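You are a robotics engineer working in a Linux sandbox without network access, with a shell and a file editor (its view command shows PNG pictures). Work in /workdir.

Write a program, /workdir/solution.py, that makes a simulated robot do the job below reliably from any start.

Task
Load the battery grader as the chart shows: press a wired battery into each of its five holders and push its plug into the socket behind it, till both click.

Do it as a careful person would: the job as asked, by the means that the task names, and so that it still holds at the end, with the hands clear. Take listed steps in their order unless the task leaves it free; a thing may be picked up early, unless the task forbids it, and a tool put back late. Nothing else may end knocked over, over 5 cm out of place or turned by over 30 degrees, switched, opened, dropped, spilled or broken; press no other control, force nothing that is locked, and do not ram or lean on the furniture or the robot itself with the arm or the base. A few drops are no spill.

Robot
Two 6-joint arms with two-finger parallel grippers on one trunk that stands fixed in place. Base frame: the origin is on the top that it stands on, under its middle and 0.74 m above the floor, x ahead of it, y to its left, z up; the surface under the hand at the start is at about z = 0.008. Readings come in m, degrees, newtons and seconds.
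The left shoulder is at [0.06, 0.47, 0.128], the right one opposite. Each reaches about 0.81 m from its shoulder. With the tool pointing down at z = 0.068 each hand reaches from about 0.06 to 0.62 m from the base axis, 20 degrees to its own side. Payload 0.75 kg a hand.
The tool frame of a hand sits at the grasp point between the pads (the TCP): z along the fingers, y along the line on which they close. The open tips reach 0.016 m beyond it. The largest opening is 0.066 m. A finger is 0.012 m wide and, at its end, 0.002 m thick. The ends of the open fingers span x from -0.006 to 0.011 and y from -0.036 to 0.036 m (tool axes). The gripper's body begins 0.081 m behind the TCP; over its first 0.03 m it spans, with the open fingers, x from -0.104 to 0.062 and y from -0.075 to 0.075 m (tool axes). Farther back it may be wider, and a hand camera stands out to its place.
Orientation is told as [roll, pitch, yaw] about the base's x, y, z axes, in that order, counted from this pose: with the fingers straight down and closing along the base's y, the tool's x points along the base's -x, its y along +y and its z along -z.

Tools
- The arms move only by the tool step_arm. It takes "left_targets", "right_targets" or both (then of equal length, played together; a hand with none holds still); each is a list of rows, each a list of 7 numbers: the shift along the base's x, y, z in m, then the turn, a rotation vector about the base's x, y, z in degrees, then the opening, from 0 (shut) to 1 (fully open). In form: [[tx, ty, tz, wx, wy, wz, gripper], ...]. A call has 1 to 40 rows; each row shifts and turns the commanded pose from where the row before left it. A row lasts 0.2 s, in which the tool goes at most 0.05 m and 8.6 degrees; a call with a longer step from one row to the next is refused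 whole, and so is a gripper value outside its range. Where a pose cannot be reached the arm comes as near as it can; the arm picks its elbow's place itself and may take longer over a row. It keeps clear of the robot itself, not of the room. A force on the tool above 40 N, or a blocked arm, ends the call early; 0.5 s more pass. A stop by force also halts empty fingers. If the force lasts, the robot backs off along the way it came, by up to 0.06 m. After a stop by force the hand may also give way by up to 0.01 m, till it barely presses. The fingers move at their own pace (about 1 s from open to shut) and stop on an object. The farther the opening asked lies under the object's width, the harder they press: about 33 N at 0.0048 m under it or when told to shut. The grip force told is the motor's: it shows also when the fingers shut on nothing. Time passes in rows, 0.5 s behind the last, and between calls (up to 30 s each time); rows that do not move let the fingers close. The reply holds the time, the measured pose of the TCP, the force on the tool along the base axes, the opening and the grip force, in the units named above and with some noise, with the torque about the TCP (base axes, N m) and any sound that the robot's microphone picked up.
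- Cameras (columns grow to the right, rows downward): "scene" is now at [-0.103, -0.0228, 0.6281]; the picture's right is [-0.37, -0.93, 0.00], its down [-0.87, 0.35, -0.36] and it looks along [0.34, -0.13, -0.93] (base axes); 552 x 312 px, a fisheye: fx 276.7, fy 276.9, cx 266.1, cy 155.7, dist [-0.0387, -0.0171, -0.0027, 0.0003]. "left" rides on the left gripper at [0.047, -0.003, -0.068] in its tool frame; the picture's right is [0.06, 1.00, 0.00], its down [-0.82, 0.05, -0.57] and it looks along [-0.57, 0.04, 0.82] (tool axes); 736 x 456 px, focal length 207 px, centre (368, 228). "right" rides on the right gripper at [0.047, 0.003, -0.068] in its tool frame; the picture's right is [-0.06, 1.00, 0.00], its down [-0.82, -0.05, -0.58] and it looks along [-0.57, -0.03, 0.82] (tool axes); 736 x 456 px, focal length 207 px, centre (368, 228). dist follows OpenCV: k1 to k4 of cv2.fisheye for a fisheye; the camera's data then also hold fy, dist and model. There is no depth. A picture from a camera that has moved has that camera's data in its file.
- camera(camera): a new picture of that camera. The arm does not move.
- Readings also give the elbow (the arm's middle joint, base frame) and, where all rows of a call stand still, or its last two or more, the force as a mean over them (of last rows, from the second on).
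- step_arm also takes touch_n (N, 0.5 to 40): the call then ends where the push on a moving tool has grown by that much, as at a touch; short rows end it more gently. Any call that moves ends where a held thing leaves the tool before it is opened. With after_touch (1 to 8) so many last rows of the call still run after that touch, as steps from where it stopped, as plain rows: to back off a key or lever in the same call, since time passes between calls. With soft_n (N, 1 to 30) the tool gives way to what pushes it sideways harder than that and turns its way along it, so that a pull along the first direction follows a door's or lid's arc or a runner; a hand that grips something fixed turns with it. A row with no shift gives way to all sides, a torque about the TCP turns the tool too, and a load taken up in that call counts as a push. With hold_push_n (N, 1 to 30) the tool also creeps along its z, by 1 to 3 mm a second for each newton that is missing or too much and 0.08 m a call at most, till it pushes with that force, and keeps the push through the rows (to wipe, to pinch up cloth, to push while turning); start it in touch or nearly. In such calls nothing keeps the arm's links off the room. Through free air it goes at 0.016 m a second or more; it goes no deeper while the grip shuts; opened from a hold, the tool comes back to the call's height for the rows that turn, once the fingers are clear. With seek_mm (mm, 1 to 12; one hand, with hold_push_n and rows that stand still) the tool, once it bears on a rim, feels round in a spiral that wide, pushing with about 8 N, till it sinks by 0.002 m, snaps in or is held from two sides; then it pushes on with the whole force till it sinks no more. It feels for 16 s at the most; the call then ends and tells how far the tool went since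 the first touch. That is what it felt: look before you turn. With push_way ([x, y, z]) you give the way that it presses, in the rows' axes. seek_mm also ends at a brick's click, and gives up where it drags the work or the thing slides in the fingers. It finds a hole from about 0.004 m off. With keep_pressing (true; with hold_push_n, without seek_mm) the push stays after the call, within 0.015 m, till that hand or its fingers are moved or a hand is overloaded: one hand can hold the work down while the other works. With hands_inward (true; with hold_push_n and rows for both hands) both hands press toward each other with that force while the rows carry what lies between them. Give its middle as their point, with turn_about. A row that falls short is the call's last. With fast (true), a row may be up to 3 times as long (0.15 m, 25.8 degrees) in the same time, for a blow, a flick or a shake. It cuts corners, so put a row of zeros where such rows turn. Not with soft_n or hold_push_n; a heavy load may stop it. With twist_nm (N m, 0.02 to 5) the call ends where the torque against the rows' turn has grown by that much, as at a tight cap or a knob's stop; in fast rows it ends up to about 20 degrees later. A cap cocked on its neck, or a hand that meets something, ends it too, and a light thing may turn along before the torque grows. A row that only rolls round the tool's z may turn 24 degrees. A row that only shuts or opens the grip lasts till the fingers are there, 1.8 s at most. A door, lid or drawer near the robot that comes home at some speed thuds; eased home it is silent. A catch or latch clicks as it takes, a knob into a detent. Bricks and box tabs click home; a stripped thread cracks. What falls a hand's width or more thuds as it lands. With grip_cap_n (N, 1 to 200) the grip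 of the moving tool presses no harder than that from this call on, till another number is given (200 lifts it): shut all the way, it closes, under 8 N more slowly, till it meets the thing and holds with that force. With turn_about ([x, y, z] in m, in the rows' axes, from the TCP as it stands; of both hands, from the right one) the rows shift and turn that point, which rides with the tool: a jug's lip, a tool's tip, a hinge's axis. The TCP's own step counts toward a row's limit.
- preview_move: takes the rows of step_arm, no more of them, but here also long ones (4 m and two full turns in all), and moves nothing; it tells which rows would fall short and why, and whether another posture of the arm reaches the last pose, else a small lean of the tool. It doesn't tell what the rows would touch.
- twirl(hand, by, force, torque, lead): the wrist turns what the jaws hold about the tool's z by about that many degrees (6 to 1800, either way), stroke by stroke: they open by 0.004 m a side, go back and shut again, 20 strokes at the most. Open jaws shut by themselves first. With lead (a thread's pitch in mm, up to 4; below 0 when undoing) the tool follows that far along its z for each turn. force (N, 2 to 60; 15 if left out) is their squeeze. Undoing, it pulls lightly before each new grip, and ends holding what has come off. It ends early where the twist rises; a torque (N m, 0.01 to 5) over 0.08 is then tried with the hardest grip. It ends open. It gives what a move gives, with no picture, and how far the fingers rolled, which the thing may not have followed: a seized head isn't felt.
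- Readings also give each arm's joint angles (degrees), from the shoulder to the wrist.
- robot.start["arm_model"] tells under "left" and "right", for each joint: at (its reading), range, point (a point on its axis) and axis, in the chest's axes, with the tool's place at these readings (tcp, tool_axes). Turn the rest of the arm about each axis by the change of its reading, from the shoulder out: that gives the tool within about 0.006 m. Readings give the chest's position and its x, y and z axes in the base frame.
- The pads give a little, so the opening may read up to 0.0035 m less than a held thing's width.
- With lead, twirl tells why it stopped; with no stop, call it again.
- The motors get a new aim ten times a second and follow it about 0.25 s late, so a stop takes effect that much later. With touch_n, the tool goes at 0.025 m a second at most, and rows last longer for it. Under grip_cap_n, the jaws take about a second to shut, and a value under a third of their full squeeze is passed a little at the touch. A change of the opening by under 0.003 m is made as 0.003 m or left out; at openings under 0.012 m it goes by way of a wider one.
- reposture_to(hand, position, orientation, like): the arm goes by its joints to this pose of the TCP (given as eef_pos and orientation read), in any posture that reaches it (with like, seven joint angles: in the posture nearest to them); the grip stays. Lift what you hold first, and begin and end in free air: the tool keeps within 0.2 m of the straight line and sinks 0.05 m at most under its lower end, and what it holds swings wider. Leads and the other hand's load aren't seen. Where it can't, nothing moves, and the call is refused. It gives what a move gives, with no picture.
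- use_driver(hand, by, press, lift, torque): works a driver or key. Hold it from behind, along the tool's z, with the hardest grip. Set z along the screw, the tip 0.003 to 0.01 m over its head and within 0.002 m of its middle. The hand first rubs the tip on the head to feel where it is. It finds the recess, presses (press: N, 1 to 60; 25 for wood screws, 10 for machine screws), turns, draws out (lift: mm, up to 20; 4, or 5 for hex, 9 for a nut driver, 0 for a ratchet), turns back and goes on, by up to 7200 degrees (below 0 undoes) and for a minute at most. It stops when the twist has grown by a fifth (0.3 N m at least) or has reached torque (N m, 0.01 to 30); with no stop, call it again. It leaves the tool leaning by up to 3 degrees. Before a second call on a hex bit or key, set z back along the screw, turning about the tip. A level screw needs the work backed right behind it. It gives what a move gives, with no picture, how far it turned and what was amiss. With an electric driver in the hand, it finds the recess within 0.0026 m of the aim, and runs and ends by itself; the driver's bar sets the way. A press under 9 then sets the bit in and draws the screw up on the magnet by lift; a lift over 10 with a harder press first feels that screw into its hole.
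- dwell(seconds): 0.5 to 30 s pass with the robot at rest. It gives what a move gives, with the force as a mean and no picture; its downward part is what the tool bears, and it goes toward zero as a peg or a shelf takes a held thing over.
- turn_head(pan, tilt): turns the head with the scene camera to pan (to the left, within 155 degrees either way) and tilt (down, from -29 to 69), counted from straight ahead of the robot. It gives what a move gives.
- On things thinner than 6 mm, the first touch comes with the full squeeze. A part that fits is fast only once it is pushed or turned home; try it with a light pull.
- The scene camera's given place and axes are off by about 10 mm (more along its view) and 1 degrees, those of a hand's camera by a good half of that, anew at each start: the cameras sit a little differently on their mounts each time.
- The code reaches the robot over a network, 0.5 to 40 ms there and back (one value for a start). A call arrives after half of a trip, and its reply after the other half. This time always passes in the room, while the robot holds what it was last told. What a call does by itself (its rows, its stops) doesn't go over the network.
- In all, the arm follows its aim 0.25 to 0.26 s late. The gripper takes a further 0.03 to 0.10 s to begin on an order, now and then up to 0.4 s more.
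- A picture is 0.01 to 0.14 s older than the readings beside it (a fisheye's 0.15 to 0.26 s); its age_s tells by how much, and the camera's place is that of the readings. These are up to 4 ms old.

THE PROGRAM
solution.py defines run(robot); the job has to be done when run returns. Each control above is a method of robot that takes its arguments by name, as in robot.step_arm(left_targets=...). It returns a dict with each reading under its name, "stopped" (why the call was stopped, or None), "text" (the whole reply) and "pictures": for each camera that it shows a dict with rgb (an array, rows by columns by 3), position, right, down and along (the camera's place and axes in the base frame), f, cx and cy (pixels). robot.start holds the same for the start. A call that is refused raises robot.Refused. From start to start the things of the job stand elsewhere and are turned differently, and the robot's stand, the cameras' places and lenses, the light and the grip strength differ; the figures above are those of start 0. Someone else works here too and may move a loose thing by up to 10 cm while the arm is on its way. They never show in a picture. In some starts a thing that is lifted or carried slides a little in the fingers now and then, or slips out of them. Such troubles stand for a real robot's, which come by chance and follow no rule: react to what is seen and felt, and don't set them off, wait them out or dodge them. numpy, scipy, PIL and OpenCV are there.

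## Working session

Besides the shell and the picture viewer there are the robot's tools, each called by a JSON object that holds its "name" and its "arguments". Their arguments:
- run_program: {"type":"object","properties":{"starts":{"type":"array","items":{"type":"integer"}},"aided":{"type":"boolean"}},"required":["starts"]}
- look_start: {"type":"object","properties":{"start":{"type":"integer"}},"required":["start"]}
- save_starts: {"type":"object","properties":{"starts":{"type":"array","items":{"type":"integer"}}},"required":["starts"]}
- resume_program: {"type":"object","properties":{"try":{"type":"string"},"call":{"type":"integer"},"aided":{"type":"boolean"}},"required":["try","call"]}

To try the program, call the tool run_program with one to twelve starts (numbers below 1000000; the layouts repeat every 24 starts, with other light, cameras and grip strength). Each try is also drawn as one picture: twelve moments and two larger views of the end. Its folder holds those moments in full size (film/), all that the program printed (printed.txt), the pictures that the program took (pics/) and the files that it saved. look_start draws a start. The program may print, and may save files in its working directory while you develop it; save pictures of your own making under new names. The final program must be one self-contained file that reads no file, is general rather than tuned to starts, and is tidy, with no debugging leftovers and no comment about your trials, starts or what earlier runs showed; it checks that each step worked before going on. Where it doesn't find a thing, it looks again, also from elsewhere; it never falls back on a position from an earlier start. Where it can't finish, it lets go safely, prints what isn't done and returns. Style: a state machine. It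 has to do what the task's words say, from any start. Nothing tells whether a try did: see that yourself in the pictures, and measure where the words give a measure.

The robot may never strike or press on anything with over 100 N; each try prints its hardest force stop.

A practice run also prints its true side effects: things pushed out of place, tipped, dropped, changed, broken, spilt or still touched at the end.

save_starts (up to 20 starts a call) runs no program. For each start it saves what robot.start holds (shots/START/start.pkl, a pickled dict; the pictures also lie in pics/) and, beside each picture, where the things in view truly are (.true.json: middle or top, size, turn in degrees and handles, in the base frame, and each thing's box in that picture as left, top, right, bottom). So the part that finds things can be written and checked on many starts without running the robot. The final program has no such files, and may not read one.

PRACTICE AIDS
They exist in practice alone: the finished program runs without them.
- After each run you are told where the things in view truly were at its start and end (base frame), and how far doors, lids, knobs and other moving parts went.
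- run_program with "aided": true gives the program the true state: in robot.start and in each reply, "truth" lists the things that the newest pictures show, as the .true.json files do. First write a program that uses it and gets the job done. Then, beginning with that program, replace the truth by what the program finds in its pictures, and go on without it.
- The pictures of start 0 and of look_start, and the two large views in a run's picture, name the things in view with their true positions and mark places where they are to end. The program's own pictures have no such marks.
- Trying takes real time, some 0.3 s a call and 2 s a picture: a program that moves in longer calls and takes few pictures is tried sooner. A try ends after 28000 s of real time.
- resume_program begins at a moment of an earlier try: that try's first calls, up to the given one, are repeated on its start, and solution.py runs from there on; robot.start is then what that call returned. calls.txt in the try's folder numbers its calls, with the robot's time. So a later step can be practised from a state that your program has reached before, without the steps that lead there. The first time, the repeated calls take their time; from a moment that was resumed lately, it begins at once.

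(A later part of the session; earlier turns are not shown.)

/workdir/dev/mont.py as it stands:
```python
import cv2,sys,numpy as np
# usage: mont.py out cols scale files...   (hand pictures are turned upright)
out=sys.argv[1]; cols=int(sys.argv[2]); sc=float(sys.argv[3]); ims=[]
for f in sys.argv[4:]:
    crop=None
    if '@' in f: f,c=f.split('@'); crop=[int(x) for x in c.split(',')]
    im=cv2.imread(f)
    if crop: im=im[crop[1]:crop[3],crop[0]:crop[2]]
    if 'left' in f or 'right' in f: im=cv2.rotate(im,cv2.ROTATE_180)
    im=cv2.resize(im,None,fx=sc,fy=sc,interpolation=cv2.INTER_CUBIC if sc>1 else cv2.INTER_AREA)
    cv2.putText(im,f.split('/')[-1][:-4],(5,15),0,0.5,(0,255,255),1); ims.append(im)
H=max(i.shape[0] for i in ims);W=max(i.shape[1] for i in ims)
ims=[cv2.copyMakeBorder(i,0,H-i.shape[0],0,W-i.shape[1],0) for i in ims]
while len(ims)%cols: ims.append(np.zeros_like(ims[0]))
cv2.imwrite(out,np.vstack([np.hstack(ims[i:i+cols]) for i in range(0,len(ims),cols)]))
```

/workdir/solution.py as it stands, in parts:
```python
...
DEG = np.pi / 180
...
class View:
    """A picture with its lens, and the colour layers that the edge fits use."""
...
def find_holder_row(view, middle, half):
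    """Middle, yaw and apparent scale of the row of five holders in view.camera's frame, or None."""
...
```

View /workdir/start0/pics/000_scene.png

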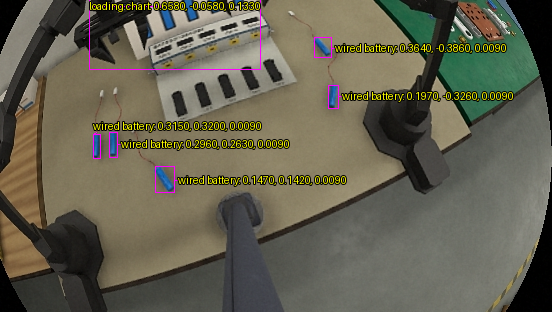

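```bash
cd /workdir && ls runs/007_start0 runs/007_start0/pics runs/007_start0/film; cat runs/007_start0/printed.txt | cut -c1-260; cat dump.py; python3 dump.py | head -150
```

```text
runs/007_start0:
calls.txt
film
film.png
moves.pkl
pics
printed.txt
solution.py

runs/007_start0/film:
00_0s.png
01_5s.png
02_11s.png
03_18s.png
04_23s.png
05_28s.png
06_39s.png
07_45s.png
08_50s.png
09_56s.png
10_61s.png
11_62s.png

runs/007_start0/pics:
000_left.json
000_left.png
000_right.json
000_right.png
000_scene.json
000_scene.png
003_left.json
003_left.png
006_left.json
006_left.png
008_left.json
008_left.png
010_left.json
010_left.png
014_right.json
014_right.png
016_right.json
016_right.png
018_right.json
018_right.png
021_right.json
021_right.png
024_left.json
024_left.png
027_left.json
027_left.png
036_left.json
036_left.png
041_left.json
041_left.png
042_right.json
042_right.png
044_right.json
044_right.png
046_right.json
046_right.png
048_right.json
048_right.png
051_right.json
051_right.png
053_right.json
053_right.png
059_left.json
059_left.png
066_left.json
066_left.png
067_right.json
067_right.png
081_left.json
081_left.png
082_right.json
082_right.png
087_left.json
087_left.png
088_right.json
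088_right.png
mount True
mount True
True
(array([-0.0293,  0.0152]), np.float64(-0.02845754365530829), np.float64(1.006756176207263)) True
True 183 [-0.0799 -0.0806  0.1065] [-0.7631  0.8365 -0.4775] [-0.0455  0.0822  0.1716 -2.0079 -1.7744  0.9726]
True 142 [ 0.0068 -0.2093 -0.0734] [-0.1739  0.4422 -0.4097] [-0.0458  0.1198  0.1323 -2.122  -1.796   1.0923]
True 108 [-0.1297  0.067   0.0785] [-0.6041  0.5186 -0.7177] [-0.0443  0.155   0.1251 -1.9981 -1.8811  1.2146]
True
(array([-0.0185,  0.0149]), np.float64(0.002773809877861079), np.float64(1.0154502211967853)) True
True 194 [-0.0422  0.053  -0.2105] [ 0.1693 -0.1543  0.4306] [-0.0581 -0.0471 -0.0542  0.5404  1.7847  0.2758]
True 165 [-0.0129 -0.0848  0.1446] [ 0.0806 -0.1926 -0.375 ] [-0.0565 -0.0153 -0.0757  0.4869  1.7521  0.2801]
True 104 [ 0.2013  0.3486 -0.1128] [-1.7318  0.0936 -0.3003] [-0.0424  0.0702 -0.1105  0.6783  1.4085  0.5456]
[(array([-0.1824,  0.2215]), np.float64(-2.8282864509432137), np.float64(0.06511114196134385), np.float64(0.01692310116794438)), (array([-0.1329, -0.246 ]), np.float64(2.509049092383413), np.float64(0.0649276592980964), np.float64(0.015641168828365398)), (arra
cell 58 [-0.1834  0.2216  0.0068] 17.888950259027734 0.05379551687394512 base [0.1575 0.1456 0.0067]
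cell 53 [-0.1833  0.222   0.0066] 17.80464055940099 1.3547637465901816 base [0.1577 0.146  0.0065]
 left tip [-0.1847  0.2257  0.0105] rot [-0.3596 -0.7936 17.9299] F [-0.1 -0.7  1.6] w 0.0399 g 0.1 t 24.1 []
  settle [ 1.9692 -3.3992 -5.6534]
  settle [ 2.0864 -3.2158 -5.6536]
  settle [ 2.0864 -3.2158 -5.6536]
  settle [ 2.0864 -3.2158 -5.6536]
 left tip [-0.1852  0.2252  0.0096] rot [-0.3964 -0.6201 17.8083] F [-1.5  0.9  0.6] w 0.0399 g 0.0 t 26.9 []
gripped left tip [-0.1852  0.2253  0.0096] rot [-0.3764 -0.6156 17.8066] F [-1.1  0.7 -0.4] w 0.0172 g 32.8 t 28.1 []
 left tip [-0.1856  0.229   0.046 ] rot [ 0.8514 -0.5397 17.9203] F [ 0.2  0.4 -2.8] w 0.0172 g 33.5 t 29.0 []
held 17 [ 0.     -0.3993  6.8715] [0.6728 0.616  0.6981] [ 0.002  -0.0031  0.0184]
 left tip [-0.0825  0.1363  0.1903] rot [0.5679 0.1624 0.2242] F [-1.8  3.4 -2.2] w 0.0172 g 33.3 t 35.0 []
  settle [ 0.9966 -5.1424 -2.0244]
  settle [ 1.4283 -4.4439 -2.0251]
  settle [ 1.4283 -4.4439 -2.0251]
  settle [ 1.4283 -4.4439 -2.0251]
True 92 [ 0.0015 -0.0069  0.0769] [1.0236 0.0769 0.111 ]
held 27 [ 0.      2.3638 -4.2821] [0.2814 2.2287 0.622 ] [ 0.0019 -0.0009  0.0177]
cell at [0.0003 0.1383 0.0429]
  settle [ 3.8425 -4.7126  5.1556]
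  settle [ 4.0348 -5.0105  5.1845]
  settle [ 4.0348 -5.0105  5.1845]
  settle [ 4.0348 -5.0105  5.1845]
True 105 [-0.0569 -0.051   0.0788] [0.5915 0.2113 0.2519]
held 49 [ 0.      0.8578 -2.2718] [-0.0962  0.8412  0.5111] [ 0.002  -0.0001  0.0172]
cell at [-0.0043  0.1381  0.0355]
z 0.012 cell [0.0006 0.1337 0.0348] left tip [-0.0009  0.1338  0.0358] rot [-0.7154 -5.1831 -0.2797] F [ 1.9 -0.7 -0.8] w 0.0172 g 33.2 t 49.1 []
z 0.008 cell [-0.0016  0.1339  0.0319] left tip [-0.0031  0.134   0.033 ] rot [-0.5718 -4.8475 -0.3057] F [-0.6  0.8  0.2] w 0.0172 g 33.5 t 50.1 []
z 0.004 cell [-0.0009  0.1321  0.0292] left tip [-0.0024  0.1322  0.0303] rot [-1.0038 -5.0141 -0.3284] F [-1.8 -0.1  0.7] w 0.0172 g 33.1 t 51.0 []
z 0 cell [0.0003 0.1319 0.0281] left tip [-0.0012  0.132   0.0292] rot [-1.0799 -5.4332 -0.5357] F [-2.3  1.7  3.8] w 0.0172 g 33.3 t 51.9 []
z -0.004 cell [0.0006 0.1318 0.0258] left tip [-0.001   0.1319  0.0269] rot [-1.3242 -5.5616 -0.4565] F [ 0.3  1.2 10.3] w 0.0172 g 32.8 t 52.8 []
z -0.008 cell [0.0008 0.132  0.0243] left tip [-0.0008  0.1321  0.0254] rot [-1.5041 -5.485  -0.2902] F [-1.   2.   8.7] w 0.0172 g 33.3 t 53.7 []
z -0.012 cell [0.0011 0.1318 0.0217] left tip [-0.0005  0.1319  0.0227] rot [-1.4036 -5.5524 -0.3969] F [-1.4  4.  10.7] w 0.0172 g 33.0 t 54.6 []
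z -0.016 cell [0.0012 0.132  0.0201] left tip [-0.0004  0.1321  0.0211] rot [-1.4683 -5.6177 -0.3685] F [-2.5  4.8 15.5] w 0.0172 g 32.7 t 55.6 ['heard: snap']
z -0.02 cell [0.0012 0.132  0.02  ] left tip [-0.0004  0.1321  0.021 ] rot [-1.5028 -5.672  -0.3865] F [-4.2  7.8 21. ] w 0.0172 g 32.9 t 56.5 []
z -0.025 cell [0.0012 0.1319 0.0195] left tip [-0.0004  0.132   0.0205] rot [-1.6926 -5.7518 -0.3422] F [-5.9  9.7 25.9] w 0.0172 g 33.0 t 57.4 []
z -0.03 cell [0.0018 0.1316 0.0183] left tip [0.0002 0.1318 0.0194] rot [-1.8389 -6.0054 -0.4578] F [-6.4 12.2 25.8] w 0.0172 g 33.3 t 58.3 []
import json,glob,sys
for s in range(24):
    seen={}
    for c in ['scene','left','right']:
        try: d=json.load(open(f'shots/{s}/pics/000_{c}.true.json'))
        except: continue
        for t in d['things']:
            seen[(t['name'],tuple(t['centre']))]=t
    print('start',s)
    for k,t in sorted(seen.items()):
        if 'lead'==t['name'][-4:]: continue
        print('   ',t['name'],t['centre'],t.get('size') if 'batt' not in t['name'] and 'plug' not in t['name'] else '',t.get('yaw'),t.get('tilt'))
start 0
    loading chart [0.658, -0.058, 0.133] [0.42, 0.183, 0.265] -88.0 0
    white lead plug [0.318, 0.197, 0.004]  -72.0 90
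    white lead plug [0.344, -0.429, 0.004]  -125.0 90
    white lead plug [0.474, 0.236, 0.004]  -99.0 90
    white lead plug [0.491, 0.286, 0.004]  -101.0 90
    white lead plug [0.543, -0.369, 0.004]  -85.0 90
    wired battery [0.147, 0.142, 0.009]  -72.0 0
    wired battery [0.197, -0.326, 0.009]  -125.0 0
    wired battery [0.296, 0.263, 0.009]  -99.0 0
    wired battery [0.315, 0.32, 0.009]  -101.0 0
    wired battery [0.364, -0.386, 0.009]  -85.0 0
start 1
    loading chart [0.656, -0.015, 0.133] [0.42, 0.183, 0.265] -89.0 0
    white lead plug [0.359, -0.251, 0.004]  -95.0 90
    white lead plug [0.382, -0.368, 0.004]  -65.0 90
    white lead plug [0.396, 0.279, 0.004]  -101.0 90
    white lead plug [0.468, 0.416, 0.004]  -94.0 90
    white lead plug [0.491, 0.223, 0.004]  -86.0 90
    wired battery [0.22, -0.444, 0.009]  -65.0 0
    wired battery [0.22, 0.314, 0.009]  -101.0 0
    wired battery [0.274, -0.221, 0.009]  53.0 0
    wired battery [0.289, 0.429, 0.009]  -94.0 0
    wired battery [0.312, 0.21, 0.009]  -86.0 0
start 2
    loading chart [0.669, -0.025, 0.133] [0.42, 0.183, 0.265] -89.0 0
    white lead plug [0.348, -0.302, 0.004]  -80.0 90
    white lead plug [0.379, 0.267, 0.004]  -106.0 90
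    white lead plug [0.387, 0.362, 0.004]  -96.0 90
    white lead plug [0.445, 0.203, 0.004]  -103.0 90
    white lead plug [0.515, -0.419, 0.004]  -86.0 90
    wired battery [0.207, 0.317, 0.009]  -106.0 0
    wired battery [0.208, 0.382, 0.009]  -96.0 0
    wired battery [0.229, -0.251, 0.009]  -8.0 0
    wired battery [0.27, 0.245, 0.009]  -103.0 0
    wired battery [0.336, -0.43, 0.009]  -86.0 0
start 3
    loading chart [0.663, -0.049, 0.133] [0.42, 0.183, 0.265] -92.0 0
    white lead plug [0.379, -0.347, 0.004]  -74.0 90
    white lead plug [0.438, 0.263, 0.004]  -73.0 90
    white lead plug [0.482, 0.248, 0.004]  -103.0 90
    white lead plug [0.5, -0.33, 0.004]  -115.0 90
    white lead plug [0.538, 0.287, 0.004]  -118.0 90
    wired battery [0.207, -0.397, 0.009]  -74.0 0
    wired battery [0.266, 0.212, 0.009]  -73.0 0
    wired battery [0.307, 0.29, 0.009]  -103.0 0
    wired battery [0.337, -0.254, 0.009]  -115.0 0
    wired battery [0.38, 0.371, 0.009]  -118.0 0
start 4
    loading chart [0.665, -0.045, 0.133] [0.42, 0.183, 0.265] -92.0 0
    white lead plug [0.286, -0.263, 0.004]  -118.0 90
    white lead plug [0.381, 0.271, 0.004]  -121.0 90
    white lead plug [0.384, -0.36, 0.004]  -72.0 90
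    white lead plug [0.459, 0.192, 0.004]  -109.0 90
    wired battery [0.128, -0.178, 0.009]  -118.0 0
    wired battery [0.213, -0.415, 0.009]  -72.0 0
    wired battery [0.227, 0.363, 0.009]  -121.0 0
    wired battery [0.289, 0.252, 0.009]  -109.0 0
    wired battery [0.312, 0.349, 0.009]  -86.0 0
start 5
    loading chart [0.669, -0.08, 0.133] [0.42, 0.183, 0.265] -90.0 0
    white lead plug [0.355, -0.36, 0.004]  -114.0 90
    white lead plug [0.376, 0.199, 0.004]  -53.0 90
    white lead plug [0.398, -0.433, 0.004]  -85.0 90
    white lead plug [0.424, 0.318, 0.004]  -94.0 90
    white lead plug [0.468, 0.288, 0.004]  -83.0 90
    wired battery [0.192, -0.285, 0.009]  -114.0 0
    wired battery [0.219, -0.449, 0.009]  -85.0 0
    wired battery [0.232, 0.091, 0.009]  -53.0 0
    wired battery [0.245, 0.332, 0.009]  -94.0 0
    wired battery [0.29, 0.267, 0.009]  -83.0 0
start 6
    loading chart [0.668, 0.041, 0.133] [0.42, 0.183, 0.265] -91.0 0
    white lead plug [0.306, -0.187, 0.004]  -121.0 90
    white lead plug [0.34, 0.364, 0.004]  -90.0 90
    white lead plug [0.346, 0.428, 0.004]  -122.0 90
    white lead plug [0.396, -0.254, 0.004]  -122.0 90
    white lead plug [0.538, 0.369, 0.004]  -66.0 90
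    wired battery [0.151, -0.095, 0.009]  -121.0 0
    wired battery [0.161, 0.365, 0.009]  -90.0 0
    wired battery [0.194, 0.524, 0.009]  -122.0 0
    wired battery [0.243, -0.16, 0.009]  -122.0 0
    wired battery [0.373, 0.297, 0.009]  -66.0 0
start 7
    loading chart [0.506, -0.09, 0.133] [0.42, 0.183, 0.265] -91.0 0
    white lead plug [0.208, -0.302, 0.004]  -79.0 90
    white lead plug [0.248, 0.146, 0.004]  -94.0 90
    white lead plug [0.387, 0.273, 0.004]  -97.0 90
    white lead plug [0.407, -0.389, 0.004]  -86.0 90
    wired battery [0.019, 0.219, 0.009]  -95.0 0
    wired battery [0.069, 0.159, 0.009]  -94.0 0
    wired battery [0.123, -0.273, 0.009]  95.0 0
    wired battery [0.209, 0.295, 0.009]  -97.0 0
    wired battery [0.228, -0.4, 0.009]  -86.0 0
start 8
    loading chart [0.614, -0.048, 0.133] [0.42, 0.183, 0.265] -91.0 0
    white lead plug [0.328, -0.338, 0.004]  -119.0 90
    white lead plug [0.344, 0.213, 0.004]  -94.0 90
    white lead plug [0.39, 0.315, 0.004]  -76.0 90
    white lead plug [0.457, 0.407, 0.004]  -74.0 90
    wired battery [0.165, 0.226, 0.009]  -94.0 0
    wired battery [0.169, -0.274, 0.009]  -116.0 0
    wired battery [0.215, 0.271, 0.009]  -76.0 0
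    wired battery [0.285, 0.358, 0.009]  -74.0 0
    wired battery [0.321, -0.28, 0.009]  -99.0 0
start 9
    loading chart [0.608, -0.043, 0.133] [0.42, 0.183, 0.265] -90.0 0
    white lead plug [0.287, -0.332, 0.004]  -112.0 90
    white lead plug [0.315, 0.208, 0.004]  -85.0 90
    white lead plug [0.425, 0.3, 0.004]  -71.0 90
    white lead plug [0.436, -0.358, 0.004]  -53.0 90
    white lead plug [0.454, 0.226, 0.004]  -113.0 90
    wired battery [0.121, -0.265, 0.009]  -112.0 0
    wired battery [0.175, 0.156, 0.009]  8.0 0
    wired battery [0.256, 0.24, 0.009]  -71.0 0
    wired battery [0.285, 0.301, 0.009]  -105.0 0
    wired battery [0.293, -0.466, 0.009]  -53.0 0
start 10
    loading chart [0.658, 0.004, 0.133] [0.42, 0.183, 0.265] -91.0 0
    white lead plug [0.348, 0.356, 0.004]  -94.0 90
    white lead plug [0.353, 0.186, 0.004]  -89.0 90
    white lead plug [0.45, 0.195, 0.004]  -103.0 90
    white lead plug [0.489, -0.36, 0.004]  -104.0 90
    wired battery [0.168, 0.367, 0.009]  -94.0 0
    wired battery [0.173, 0.182, 0.009]  -89.0 0
    wired battery [0.275, 0.235, 0.009]  -103.0 0
    wired battery [0.311, -0.296, 0.009]  -114.0 0
    wired battery [0.376, -0.395, 0.009]  -90.0 0
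start 11
    loading chart [0.616, -0.156, 0.133] [0.42, 0.183, 0.265] -92.0 0
    white lead plug [0.295, 0.312, 0.004]  -87.0 90
    white lead plug [0.299, 0.259, 0.004]  -92.0 90
    white lead plug [0.307, 0.173, 0.004]  -81.0 90
    white lead plug [0.32, -0.488, 0.004]  -126.0 90
    white lead plug [0.49, -0.414, 0.004]  -125.0 90
    wired battery [0.116, 0.302, 0.009]  -87.0 0
    wired battery [0.119, 0.265, 0.009]  -92.0 0
    wired battery [0.13, 0.144, 0.009]  -81.0 0
    wired battery [0.174, -0.383, 0.009]  -126.0 0
    wired battery [0.344, -0.31, 0.009]  -125.0 0
start 12
    loading chart [0.66, -0.034, 0.133] [0.42, 0.183, 0.265] -90.0 0
    white lead plug [0.319, 0.404, 0.004]  -70.0 90
    white lead plug [0.356, -0.257, 0.004]  -63.0 90
    white lead plug [0.371, -0.371, 0.004]  -68.0 90
    white lead plug [0.446, 0.324, 0.004]  -90.0 90
    white lead plug [0.497, 0.207, 0.004]  -86.0 90
    wired battery [0.15, 0.343, 0.009]  -70.0 0
    wired battery [0.205, -0.438, 0.009]  -68.0 0
    wired battery [0.267, 0.325, 0.009]  -90.0 0
```

```bash
cd /workdir && P=runs/007_start0/pics; python3 dev/mont.py /tmp/m.png 2 1 $P/036_left.png $P/066_left.png $P/087_left.png $P/088_right.png; cat runs/007_start0/calls.txt | tail -30 | cut -c1-200
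```

```text
48 42.1 s step_arm
49 42.9 s step_arm
50 43.6 s step_arm
51 44.3 s step_arm
52 44.3 s camera
53 45.0 s step_arm
54 45.8 s step_arm
55 46.5 s step_arm
56 47.2 s step_arm
57 47.9 s step_arm
58 47.9 s camera
59 47.9 s camera
60 49.1 s step_arm
61 50.1 s step_arm
62 51.0 s step_arm
63 51.9 s step_arm
64 52.8 s step_arm
65 53.7 s step_arm
66 54.6 s step_arm
67 55.6 s step_arm
68 56.5 s step_arm
69 57.4 s step_arm
70 58.3 s step_arm
71 58.3 s camera
72 58.3 s camera
73 59.1 s step_arm
74 60.8 s step_arm
75 61.7 s step_arm
76 61.7 s camera
77 61.7 s camera
```

View /tmp/m.png

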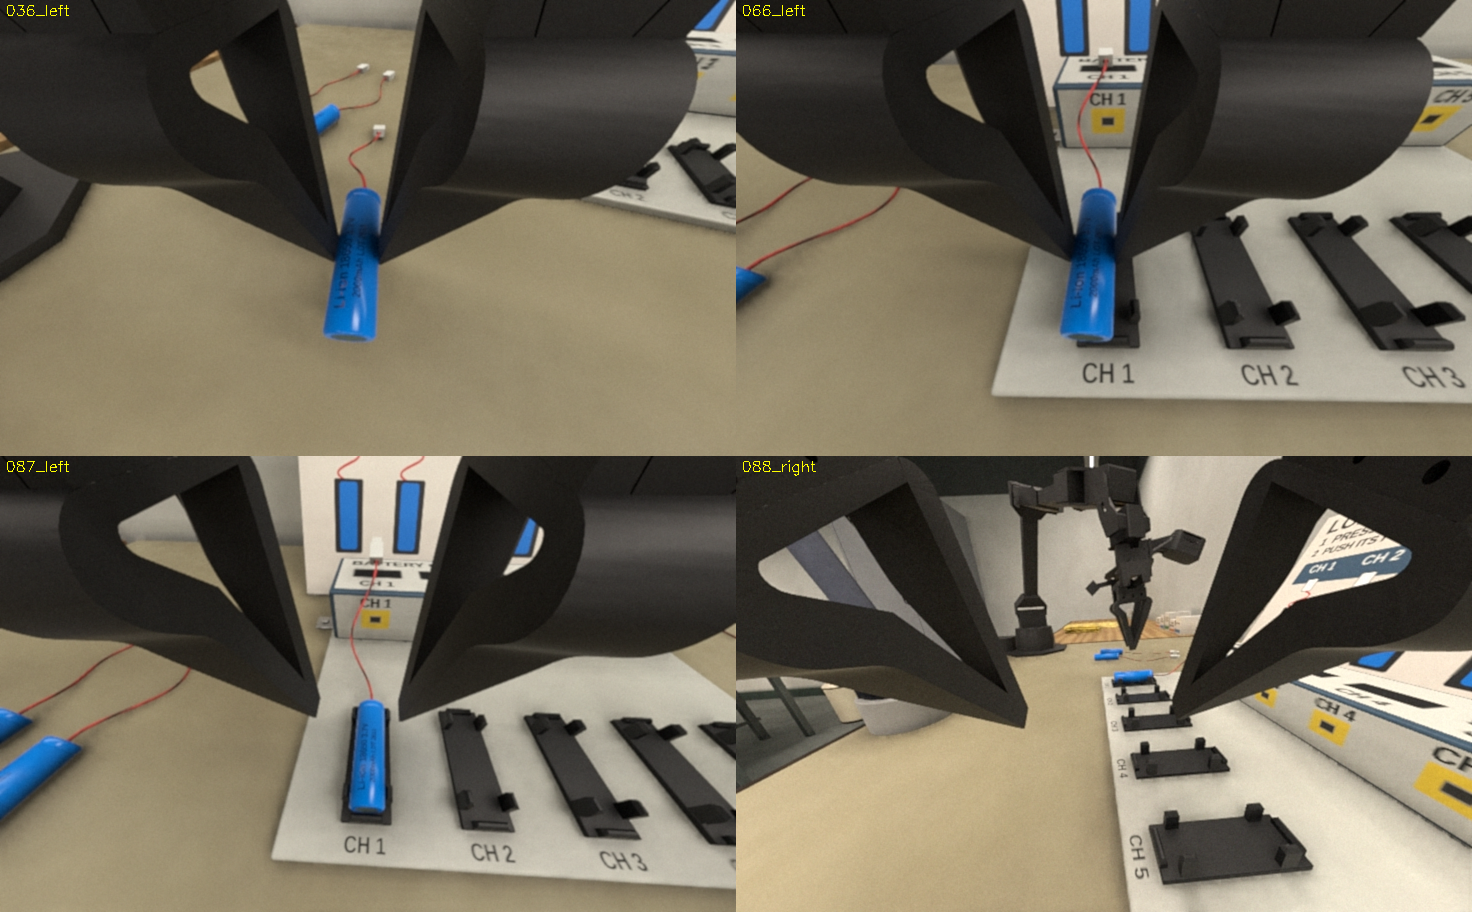

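```bash
cd /workdir && cat dev/t1.py dev/e5.py; cat > dev/t2.py <<'E'
import sys,pickle; sys.path.insert(0,'/workdir')
from solution import *
np.set_printoptions(suppress=True,precision=3,linewidth=170)
for s in range(24):
    st=pickle.load(open(f'shots/{s}/start.pkl','rb'))
    v=View(st['pictures']['scene']); v.camera=v.told
    row=find_holder_row(v,(0.28,0),(0.3,0.4))
    print(s,row and (row[0],round(row[1]/DEG,1),round(row[2],3)),st['head pan, tilt'])
print(st.keys()); print(st['arm_model'])
E
python3 dev/t2.py; python3 dump.py | sed -n '150,300p' | grep -v plug
```

```text
import sys,pickle,time
exec(open('src/a_head.py').read()+open('src/b_vision.py').read()+open('src/c_arm.py').read())
np.set_printoptions(suppress=True,precision=3,linewidth=170)
class R: pass
for s in range(24):
    r=R(); r.start=pickle.load(open(f'shots/{s}/start.pkl','rb'))
    v=View(r.start['pictures']['scene']); v.camera=v.told
    row=find_holder_row(v,(0.28,0),(0.3,0.4)); out=[s,row]
    for side in('left','right'):
        h=Hand(r,side); w=View(r.start['pictures'][side]); t=time.time(); ok=h.find_mount(w); t=time.time()-t
        h.stand=inv(flat_pose((*row[0],0),row[1])); w.camera=h.tool()@h.mount
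        rr=find_holder_row(w,(0,0),(0.12,0.25))
        out+=[side,ok,round(t,2)]
        if rr is not None:
            ok=h.find_grader(w,righted(w.camera,rr),(8,5,3,2)); out+=[h.last_fit.count,h.zeros/DEG,-h.stand[:2,3]]
    print(*out)
def run(robot):
    h=Hand(robot,'left'); o=Hand(robot,'right')
    o.move(tip_pose((0.28,-0.47,0.22)))
    def pv(T,tag,verbose=False):
        top=shifted(T,z=0.15); rows=[]; last=h.command
        for F in (top,T):
            s=between(last,F); last=F; rows.append([*map(float,s[3:]),*map(float,s[:3]/DEG),0.5])
        r=robot.preview_move(left_targets=rows); print(tag,r['text'][:330].replace('\n',' | '))
        if verbose: print({k:v for k,v in r.items() if k!='text'})
    for i,tilt in enumerate((0,10,20,30)): pv(tip_pose((0.124,-0.025,0.016),0,tilt*DEG),('ch3',tilt),i in(0,3))
    for x in (0.10,0.08,0.06): pv(tip_pose((x,0,0.1),0,0),('x',x))
    for roll in (0,10,20): pv(tip_pose((0.02,0.347,0.005),-17*DEG,0,roll*DEG),('b1',roll))
    pv(tip_pose((-0.055,0.268,0.005),16*DEG),'b2'); pv(tip_pose((-0.016,0.163,0.005),18*DEG),'b3'); pv(tip_pose((-0.016,0.12,0.005),18*DEG),'b3')
    h.move(tip_pose((0.16,0,0.1))); show(h); h.move(tip_pose((0.04,0,0.1))); show(h); print(h.reply.keys())
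    h.move(tip_pose((0.16,0,0.1))); show(h)
    h.send([np.r_[0,0,0,0.03,-0.03,0]]*5); show(h)
0 (array([ 0.352, -0.087]), np.float64(0.8), np.float64(1.05)) [-21.8, 68.8]
1 (array([ 0.34 , -0.018]), np.float64(0.4), np.float64(1.003)) [13.0, 68.8]
2 (array([ 0.324, -0.027]), np.float64(-1.3), np.float64(0.992)) [18.6, 68.8]
3 (array([ 0.315, -0.033]), np.float64(-0.3), np.float64(1.018)) [3.9, 36.3]
4 (array([ 0.331, -0.015]), np.float64(-0.1), np.float64(0.995)) [-9.7, 68.8]
5 (array([ 0.339, -0.068]), np.float64(0.4), np.float64(1.001)) [-17.3, 54.5]
6 (array([0.342, 0.08 ]), np.float64(0.2), np.float64(1.027)) [7.6, 68.2]
7 (array([ 0.187, -0.076]), np.float64(0.2), np.float64(1.007)) [3.5, 53.2]
8 (array([ 0.285, -0.039]), np.float64(-0.9), np.float64(0.986)) [-11.7, 68.8]
9 (array([ 0.271, -0.077]), np.float64(-0.1), np.float64(1.008)) [-21.7, 68.8]
10 (array([ 0.316, -0.044]), np.float64(1.4), np.float64(0.996)) [23.2, 59.7]
11 (array([ 0.293, -0.065]), np.float64(-0.6), np.float64(1.019)) [-14.0, 50.9]
12 (array([ 0.334, -0.028]), np.float64(-0.2), np.float64(0.987)) [-1.6, 40.3]
13 (array([ 0.285, -0.084]), np.float64(-0.5), np.float64(1.032)) [-0.4, 68.8]
14 (array([ 0.272, -0.108]), np.float64(-1.1), np.float64(1.03)) [-7.1, 44.5]
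15 (array([ 0.281, -0.075]), np.float64(1.9), np.float64(1.005)) [-26.2, 68.8]
16 (array([ 0.322, -0.091]), np.float64(-0.1), np.float64(0.994)) [-17.9, 68.8]
17 (array([ 0.332, -0.02 ]), np.float64(-0.6), np.float64(1.011)) [-11.4, 59.4]
18 (array([ 0.273, -0.082]), np.float64(-0.2), np.float64(0.993)) [-27.0, 68.8]
19 (array([ 0.27 , -0.082]), np.float64(-0.3), np.float64(0.982)) [2.5, 66.2]
20 (array([ 0.296, -0.066]), np.float64(-0.5), np.float64(1.015)) [-1.2, 52.4]
21 (array([ 0.123, -0.027]), np.float64(0.4), np.float64(0.964)) [17.1, 68.8]
22 (array([ 0.326, -0.035]), np.float64(-0.4), np.float64(0.969)) [-11.9, 52.8]
23 (array([ 0.307, -0.084]), np.float64(-0.6), np.float64(0.983)) [14.8, 68.8]
dict_keys(['stopped', 'text', 'time_s', 'left_eef_pos', 'left_orientation', 'left_force', 'left_moment', 'left_width', 'left_grasp_force', 'left_joint angles', 'left_elbow', 'right_eef_pos', 'right_orientation', 'right_force', 'right_moment', 'right_width', 'right_grasp_force', 'right_joint angles', 'right_elbow', 'chest position', 'chest axes', 'head pan, tilt', 'pictures', 'arm_model'])
{'left': {'at': [61.05, 21.72, 0.0, 51.93, -0.02, 107.6, 60.79], 'range': [[-175.0, 175.0], [-104.0, 70.0], [0.0, 0.0], [2.0, 178.0], [-175.0, 175.0], [-105.0, 126.0], [-175.0, 175.0]], 'point': [[0.06, 0.47, -0.048], [0.06, 0.47, 0.0], [0.06, 0.47, 0.0], [0.1405, 0.3244, 0.2567], [0.2334, 0.1565, 0.313], [0.2799, 0.0725, 0.3411], [0.2788, 0.0746, 0.2364]], 'axis': [[0.0, 0.0, -1.0], [0.875, 0.484, 0.0], [0.0, 0.0, 0.0], [0.875, 0.484, 0.0], [-0.4645, 0.8397, -0.2815], [0.875, 0.4841, 0.0003], [0.0103, -0.0193, 0.9998]], 'slides': [False, False, False, False, False, False, False], 'tcp': [0.2779, 0.0764, 0.1414], 'tool_axes': [[-0.9999, 0.0036, 0.0096], [0.0037, 0.9998, 0.0192], [-0.0095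, 0.0193, -0.9998]]}, 'right': {'at': [40.86, 7.94, 0.0, 79.13, 0.03, 94.18, 40.47], 'range': [[-175.0, 175.0], [-104.0, 70.0], [0.0, 0.0], [2.0, 178.0], [-175.0, 175.0], [-105.0, 126.0], [-175.0, 175.0]], 'point': [[0.06, -0.47, -0.048], [0.06, -0.47, 0.0], [0.06, -0.47, 0.0], [0.136, -0.4043, 0.2889], [0.287, -0.2736, 0.2991], [0.3626, -0.2083, 0.3042], [0.3608, -0.2097, 0.1995]], 'axis': [[0.0, 0.0, 1.0], [-0.6542, 0.7563, 0.0], [0.0, 0.0, 0.0], [-0.6542, 0.7563, 0.0], [0.7553, 0.6534, 0.051], [-0.6542, 0.7563, 0.0006], [-0.0169, -0.0139, -0.9998]], 'slides': [False, False, False, False, False, False, False], 'tcp': [0.3593, -0.2111, 0.1045], 'tool_axes': [[-0.9999, -0.0059, 0.0162], [-0.0061, 0.9999, -0.0138], [-0.0161, -0.0139, -0.9998]]}}
    wired battery [0.267, 0.325, 0.009]  -90.0 0
    wired battery [0.274, -0.222, 0.01]  45.0 2
    wired battery [0.318, 0.196, 0.009]  -86.0 0
start 13
    loading chart [0.604, -0.106, 0.133] [0.42, 0.183, 0.265] -90.0 0
    wired battery [0.153, -0.287, 0.009]  -99.0 0
    wired battery [0.185, 0.209, 0.009]  -148.0 0
    wired battery [0.213, -0.472, 0.009]  -67.0 0
    wired battery [0.227, 0.312, 0.009]  -85.0 0
    wired battery [0.258, 0.171, 0.009]  101.0 30
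start 14
    loading chart [0.601, -0.125, 0.133] [0.42, 0.183, 0.265] -90.0 0
    wired battery [0.108, 0.261, 0.009]  -96.0 0
    wired battery [0.204, -0.503, 0.009]  -65.0 0
    wired battery [0.215, -0.288, 0.009]  -115.0 0
    wired battery [0.229, 0.239, 0.011]  -102.0 4
    wired battery [0.229, 0.389, 0.009]  -75.0 0
start 15
    loading chart [0.61, -0.115, 0.133] [0.42, 0.183, 0.265] -93.0 0
    wired battery [0.09, 0.23, 0.009]  -66.0 0
    wired battery [0.142, -0.318, 0.009]  -102.0 0
    wired battery [0.195, 0.189, 0.009]  -87.0 0
    wired battery [0.226, 0.236, 0.009]  -89.0 0
    wired battery [0.336, -0.405, 0.009]  -108.0 0
start 16
    loading chart [0.653, -0.101, 0.133] [0.42, 0.183, 0.265] -90.0 0
    wired battery [0.153, 0.265, 0.009]  -76.0 0
    wired battery [0.231, -0.318, 0.009]  -91.0 0
    wired battery [0.232, -0.445, 0.009]  -91.0 0
    wired battery [0.235, 0.209, 0.009]  10.0 0
    wired battery [0.372, 0.251, 0.009]  -120.0 0
start 17
    loading chart [0.671, 0.082, 0.133] [0.42, 0.183, 0.265] -91.0 0
    wired battery [0.151, 0.334, 0.009]  -56.0 0
    wired battery [0.18, -0.314, 0.009]  -82.0 0
    wired battery [0.208, 0.264, 0.009]  -115.0 0
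    wired battery [0.279, 0.289, 0.009]  -102.0 0
    wired battery [0.309, -0.412, 0.009]  -96.0 0
start 18
    loading chart [0.614, -0.143, 0.133] [0.42, 0.183, 0.265] -92.0 0
    wired battery [0.107, -0.317, 0.009]  -95.0 0
    wired battery [0.17, 0.297, 0.009]  -72.0 0
    wired battery [0.258, -0.459, 0.009]  -80.0 0
    wired battery [0.271, 0.259, 0.009]  -106.0 0
    wired battery [0.286, 0.172, 0.009]  -59.0 0
start 19
    loading chart [0.61, -0.071, 0.133] [0.42, 0.183, 0.265] -90.0 0
    wired battery [0.092, -0.295, 0.009]  -101.0 0
    wired battery [0.215, 0.273, 0.009]  -87.0 0
    wired battery [0.242, 0.129, 0.009]  -75.0 0
    wired battery [0.276, -0.412, 0.009]  -61.0 0
    wired battery [0.322, 0.339, 0.009]  -71.0 0
start 20
    loading chart [0.614, -0.073, 0.133] [0.42, 0.183, 0.265] -89.0 0
    wired battery [0.102, 0.12, 0.009]  -88.0 0
    wired battery [0.186, -0.386, 0.009]  -122.0 0
    wired battery [0.23, 0.239, 0.009]  -120.0 0
    wired battery [0.251, -0.367, 0.009]  -98.0 0
    wired battery [0.306, 0.309, 0.009]  -103.0 0
start 21
    loading chart [0.453, -0.012, 0.133] [0.42, 0.183, 0.265] -90.0 0
    wired battery [-0.055, 0.268, 0.009]  -74.0 0
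    wired battery [-0.02, -0.171, 0.009]  -114.0 0
    wired battery [-0.016, 0.163, 0.009]  -72.0 0
    wired battery [0.02, 0.347, 0.009]  -107.0 0
    wired battery [0.027, -0.26, 0.009]  -88.0 0
start 22
    loading chart [0.658, -0.048, 0.133] [0.42, 0.183, 0.265] -91.0 0
    wired battery [0.16, 0.161, 0.009]  -75.0 0
    wired battery [0.193, 0.387, 0.009]  -99.0 0
    wired battery [0.194, -0.315, 0.009]  -83.0 0
    wired battery [0.28, -0.306, 0.011]  -48.0 2
    wired battery [0.293, 0.279, 0.009]  -73.0 0
start 23
    loading chart [0.655, -0.091, 0.133] [0.42, 0.183, 0.265] -89.0 0
    wired battery [0.197, -0.261, 0.009]  -99.0 0
    wired battery [0.264, -0.433, 0.009]  -92.0 0
    wired battery [0.321, 0.219, 0.009]  -110.0 0
    wired battery [0.385, 0.34, 0.009]  -104.0 0
    wired battery [0.387, 0.156, 0.009]  -62.0 0
```

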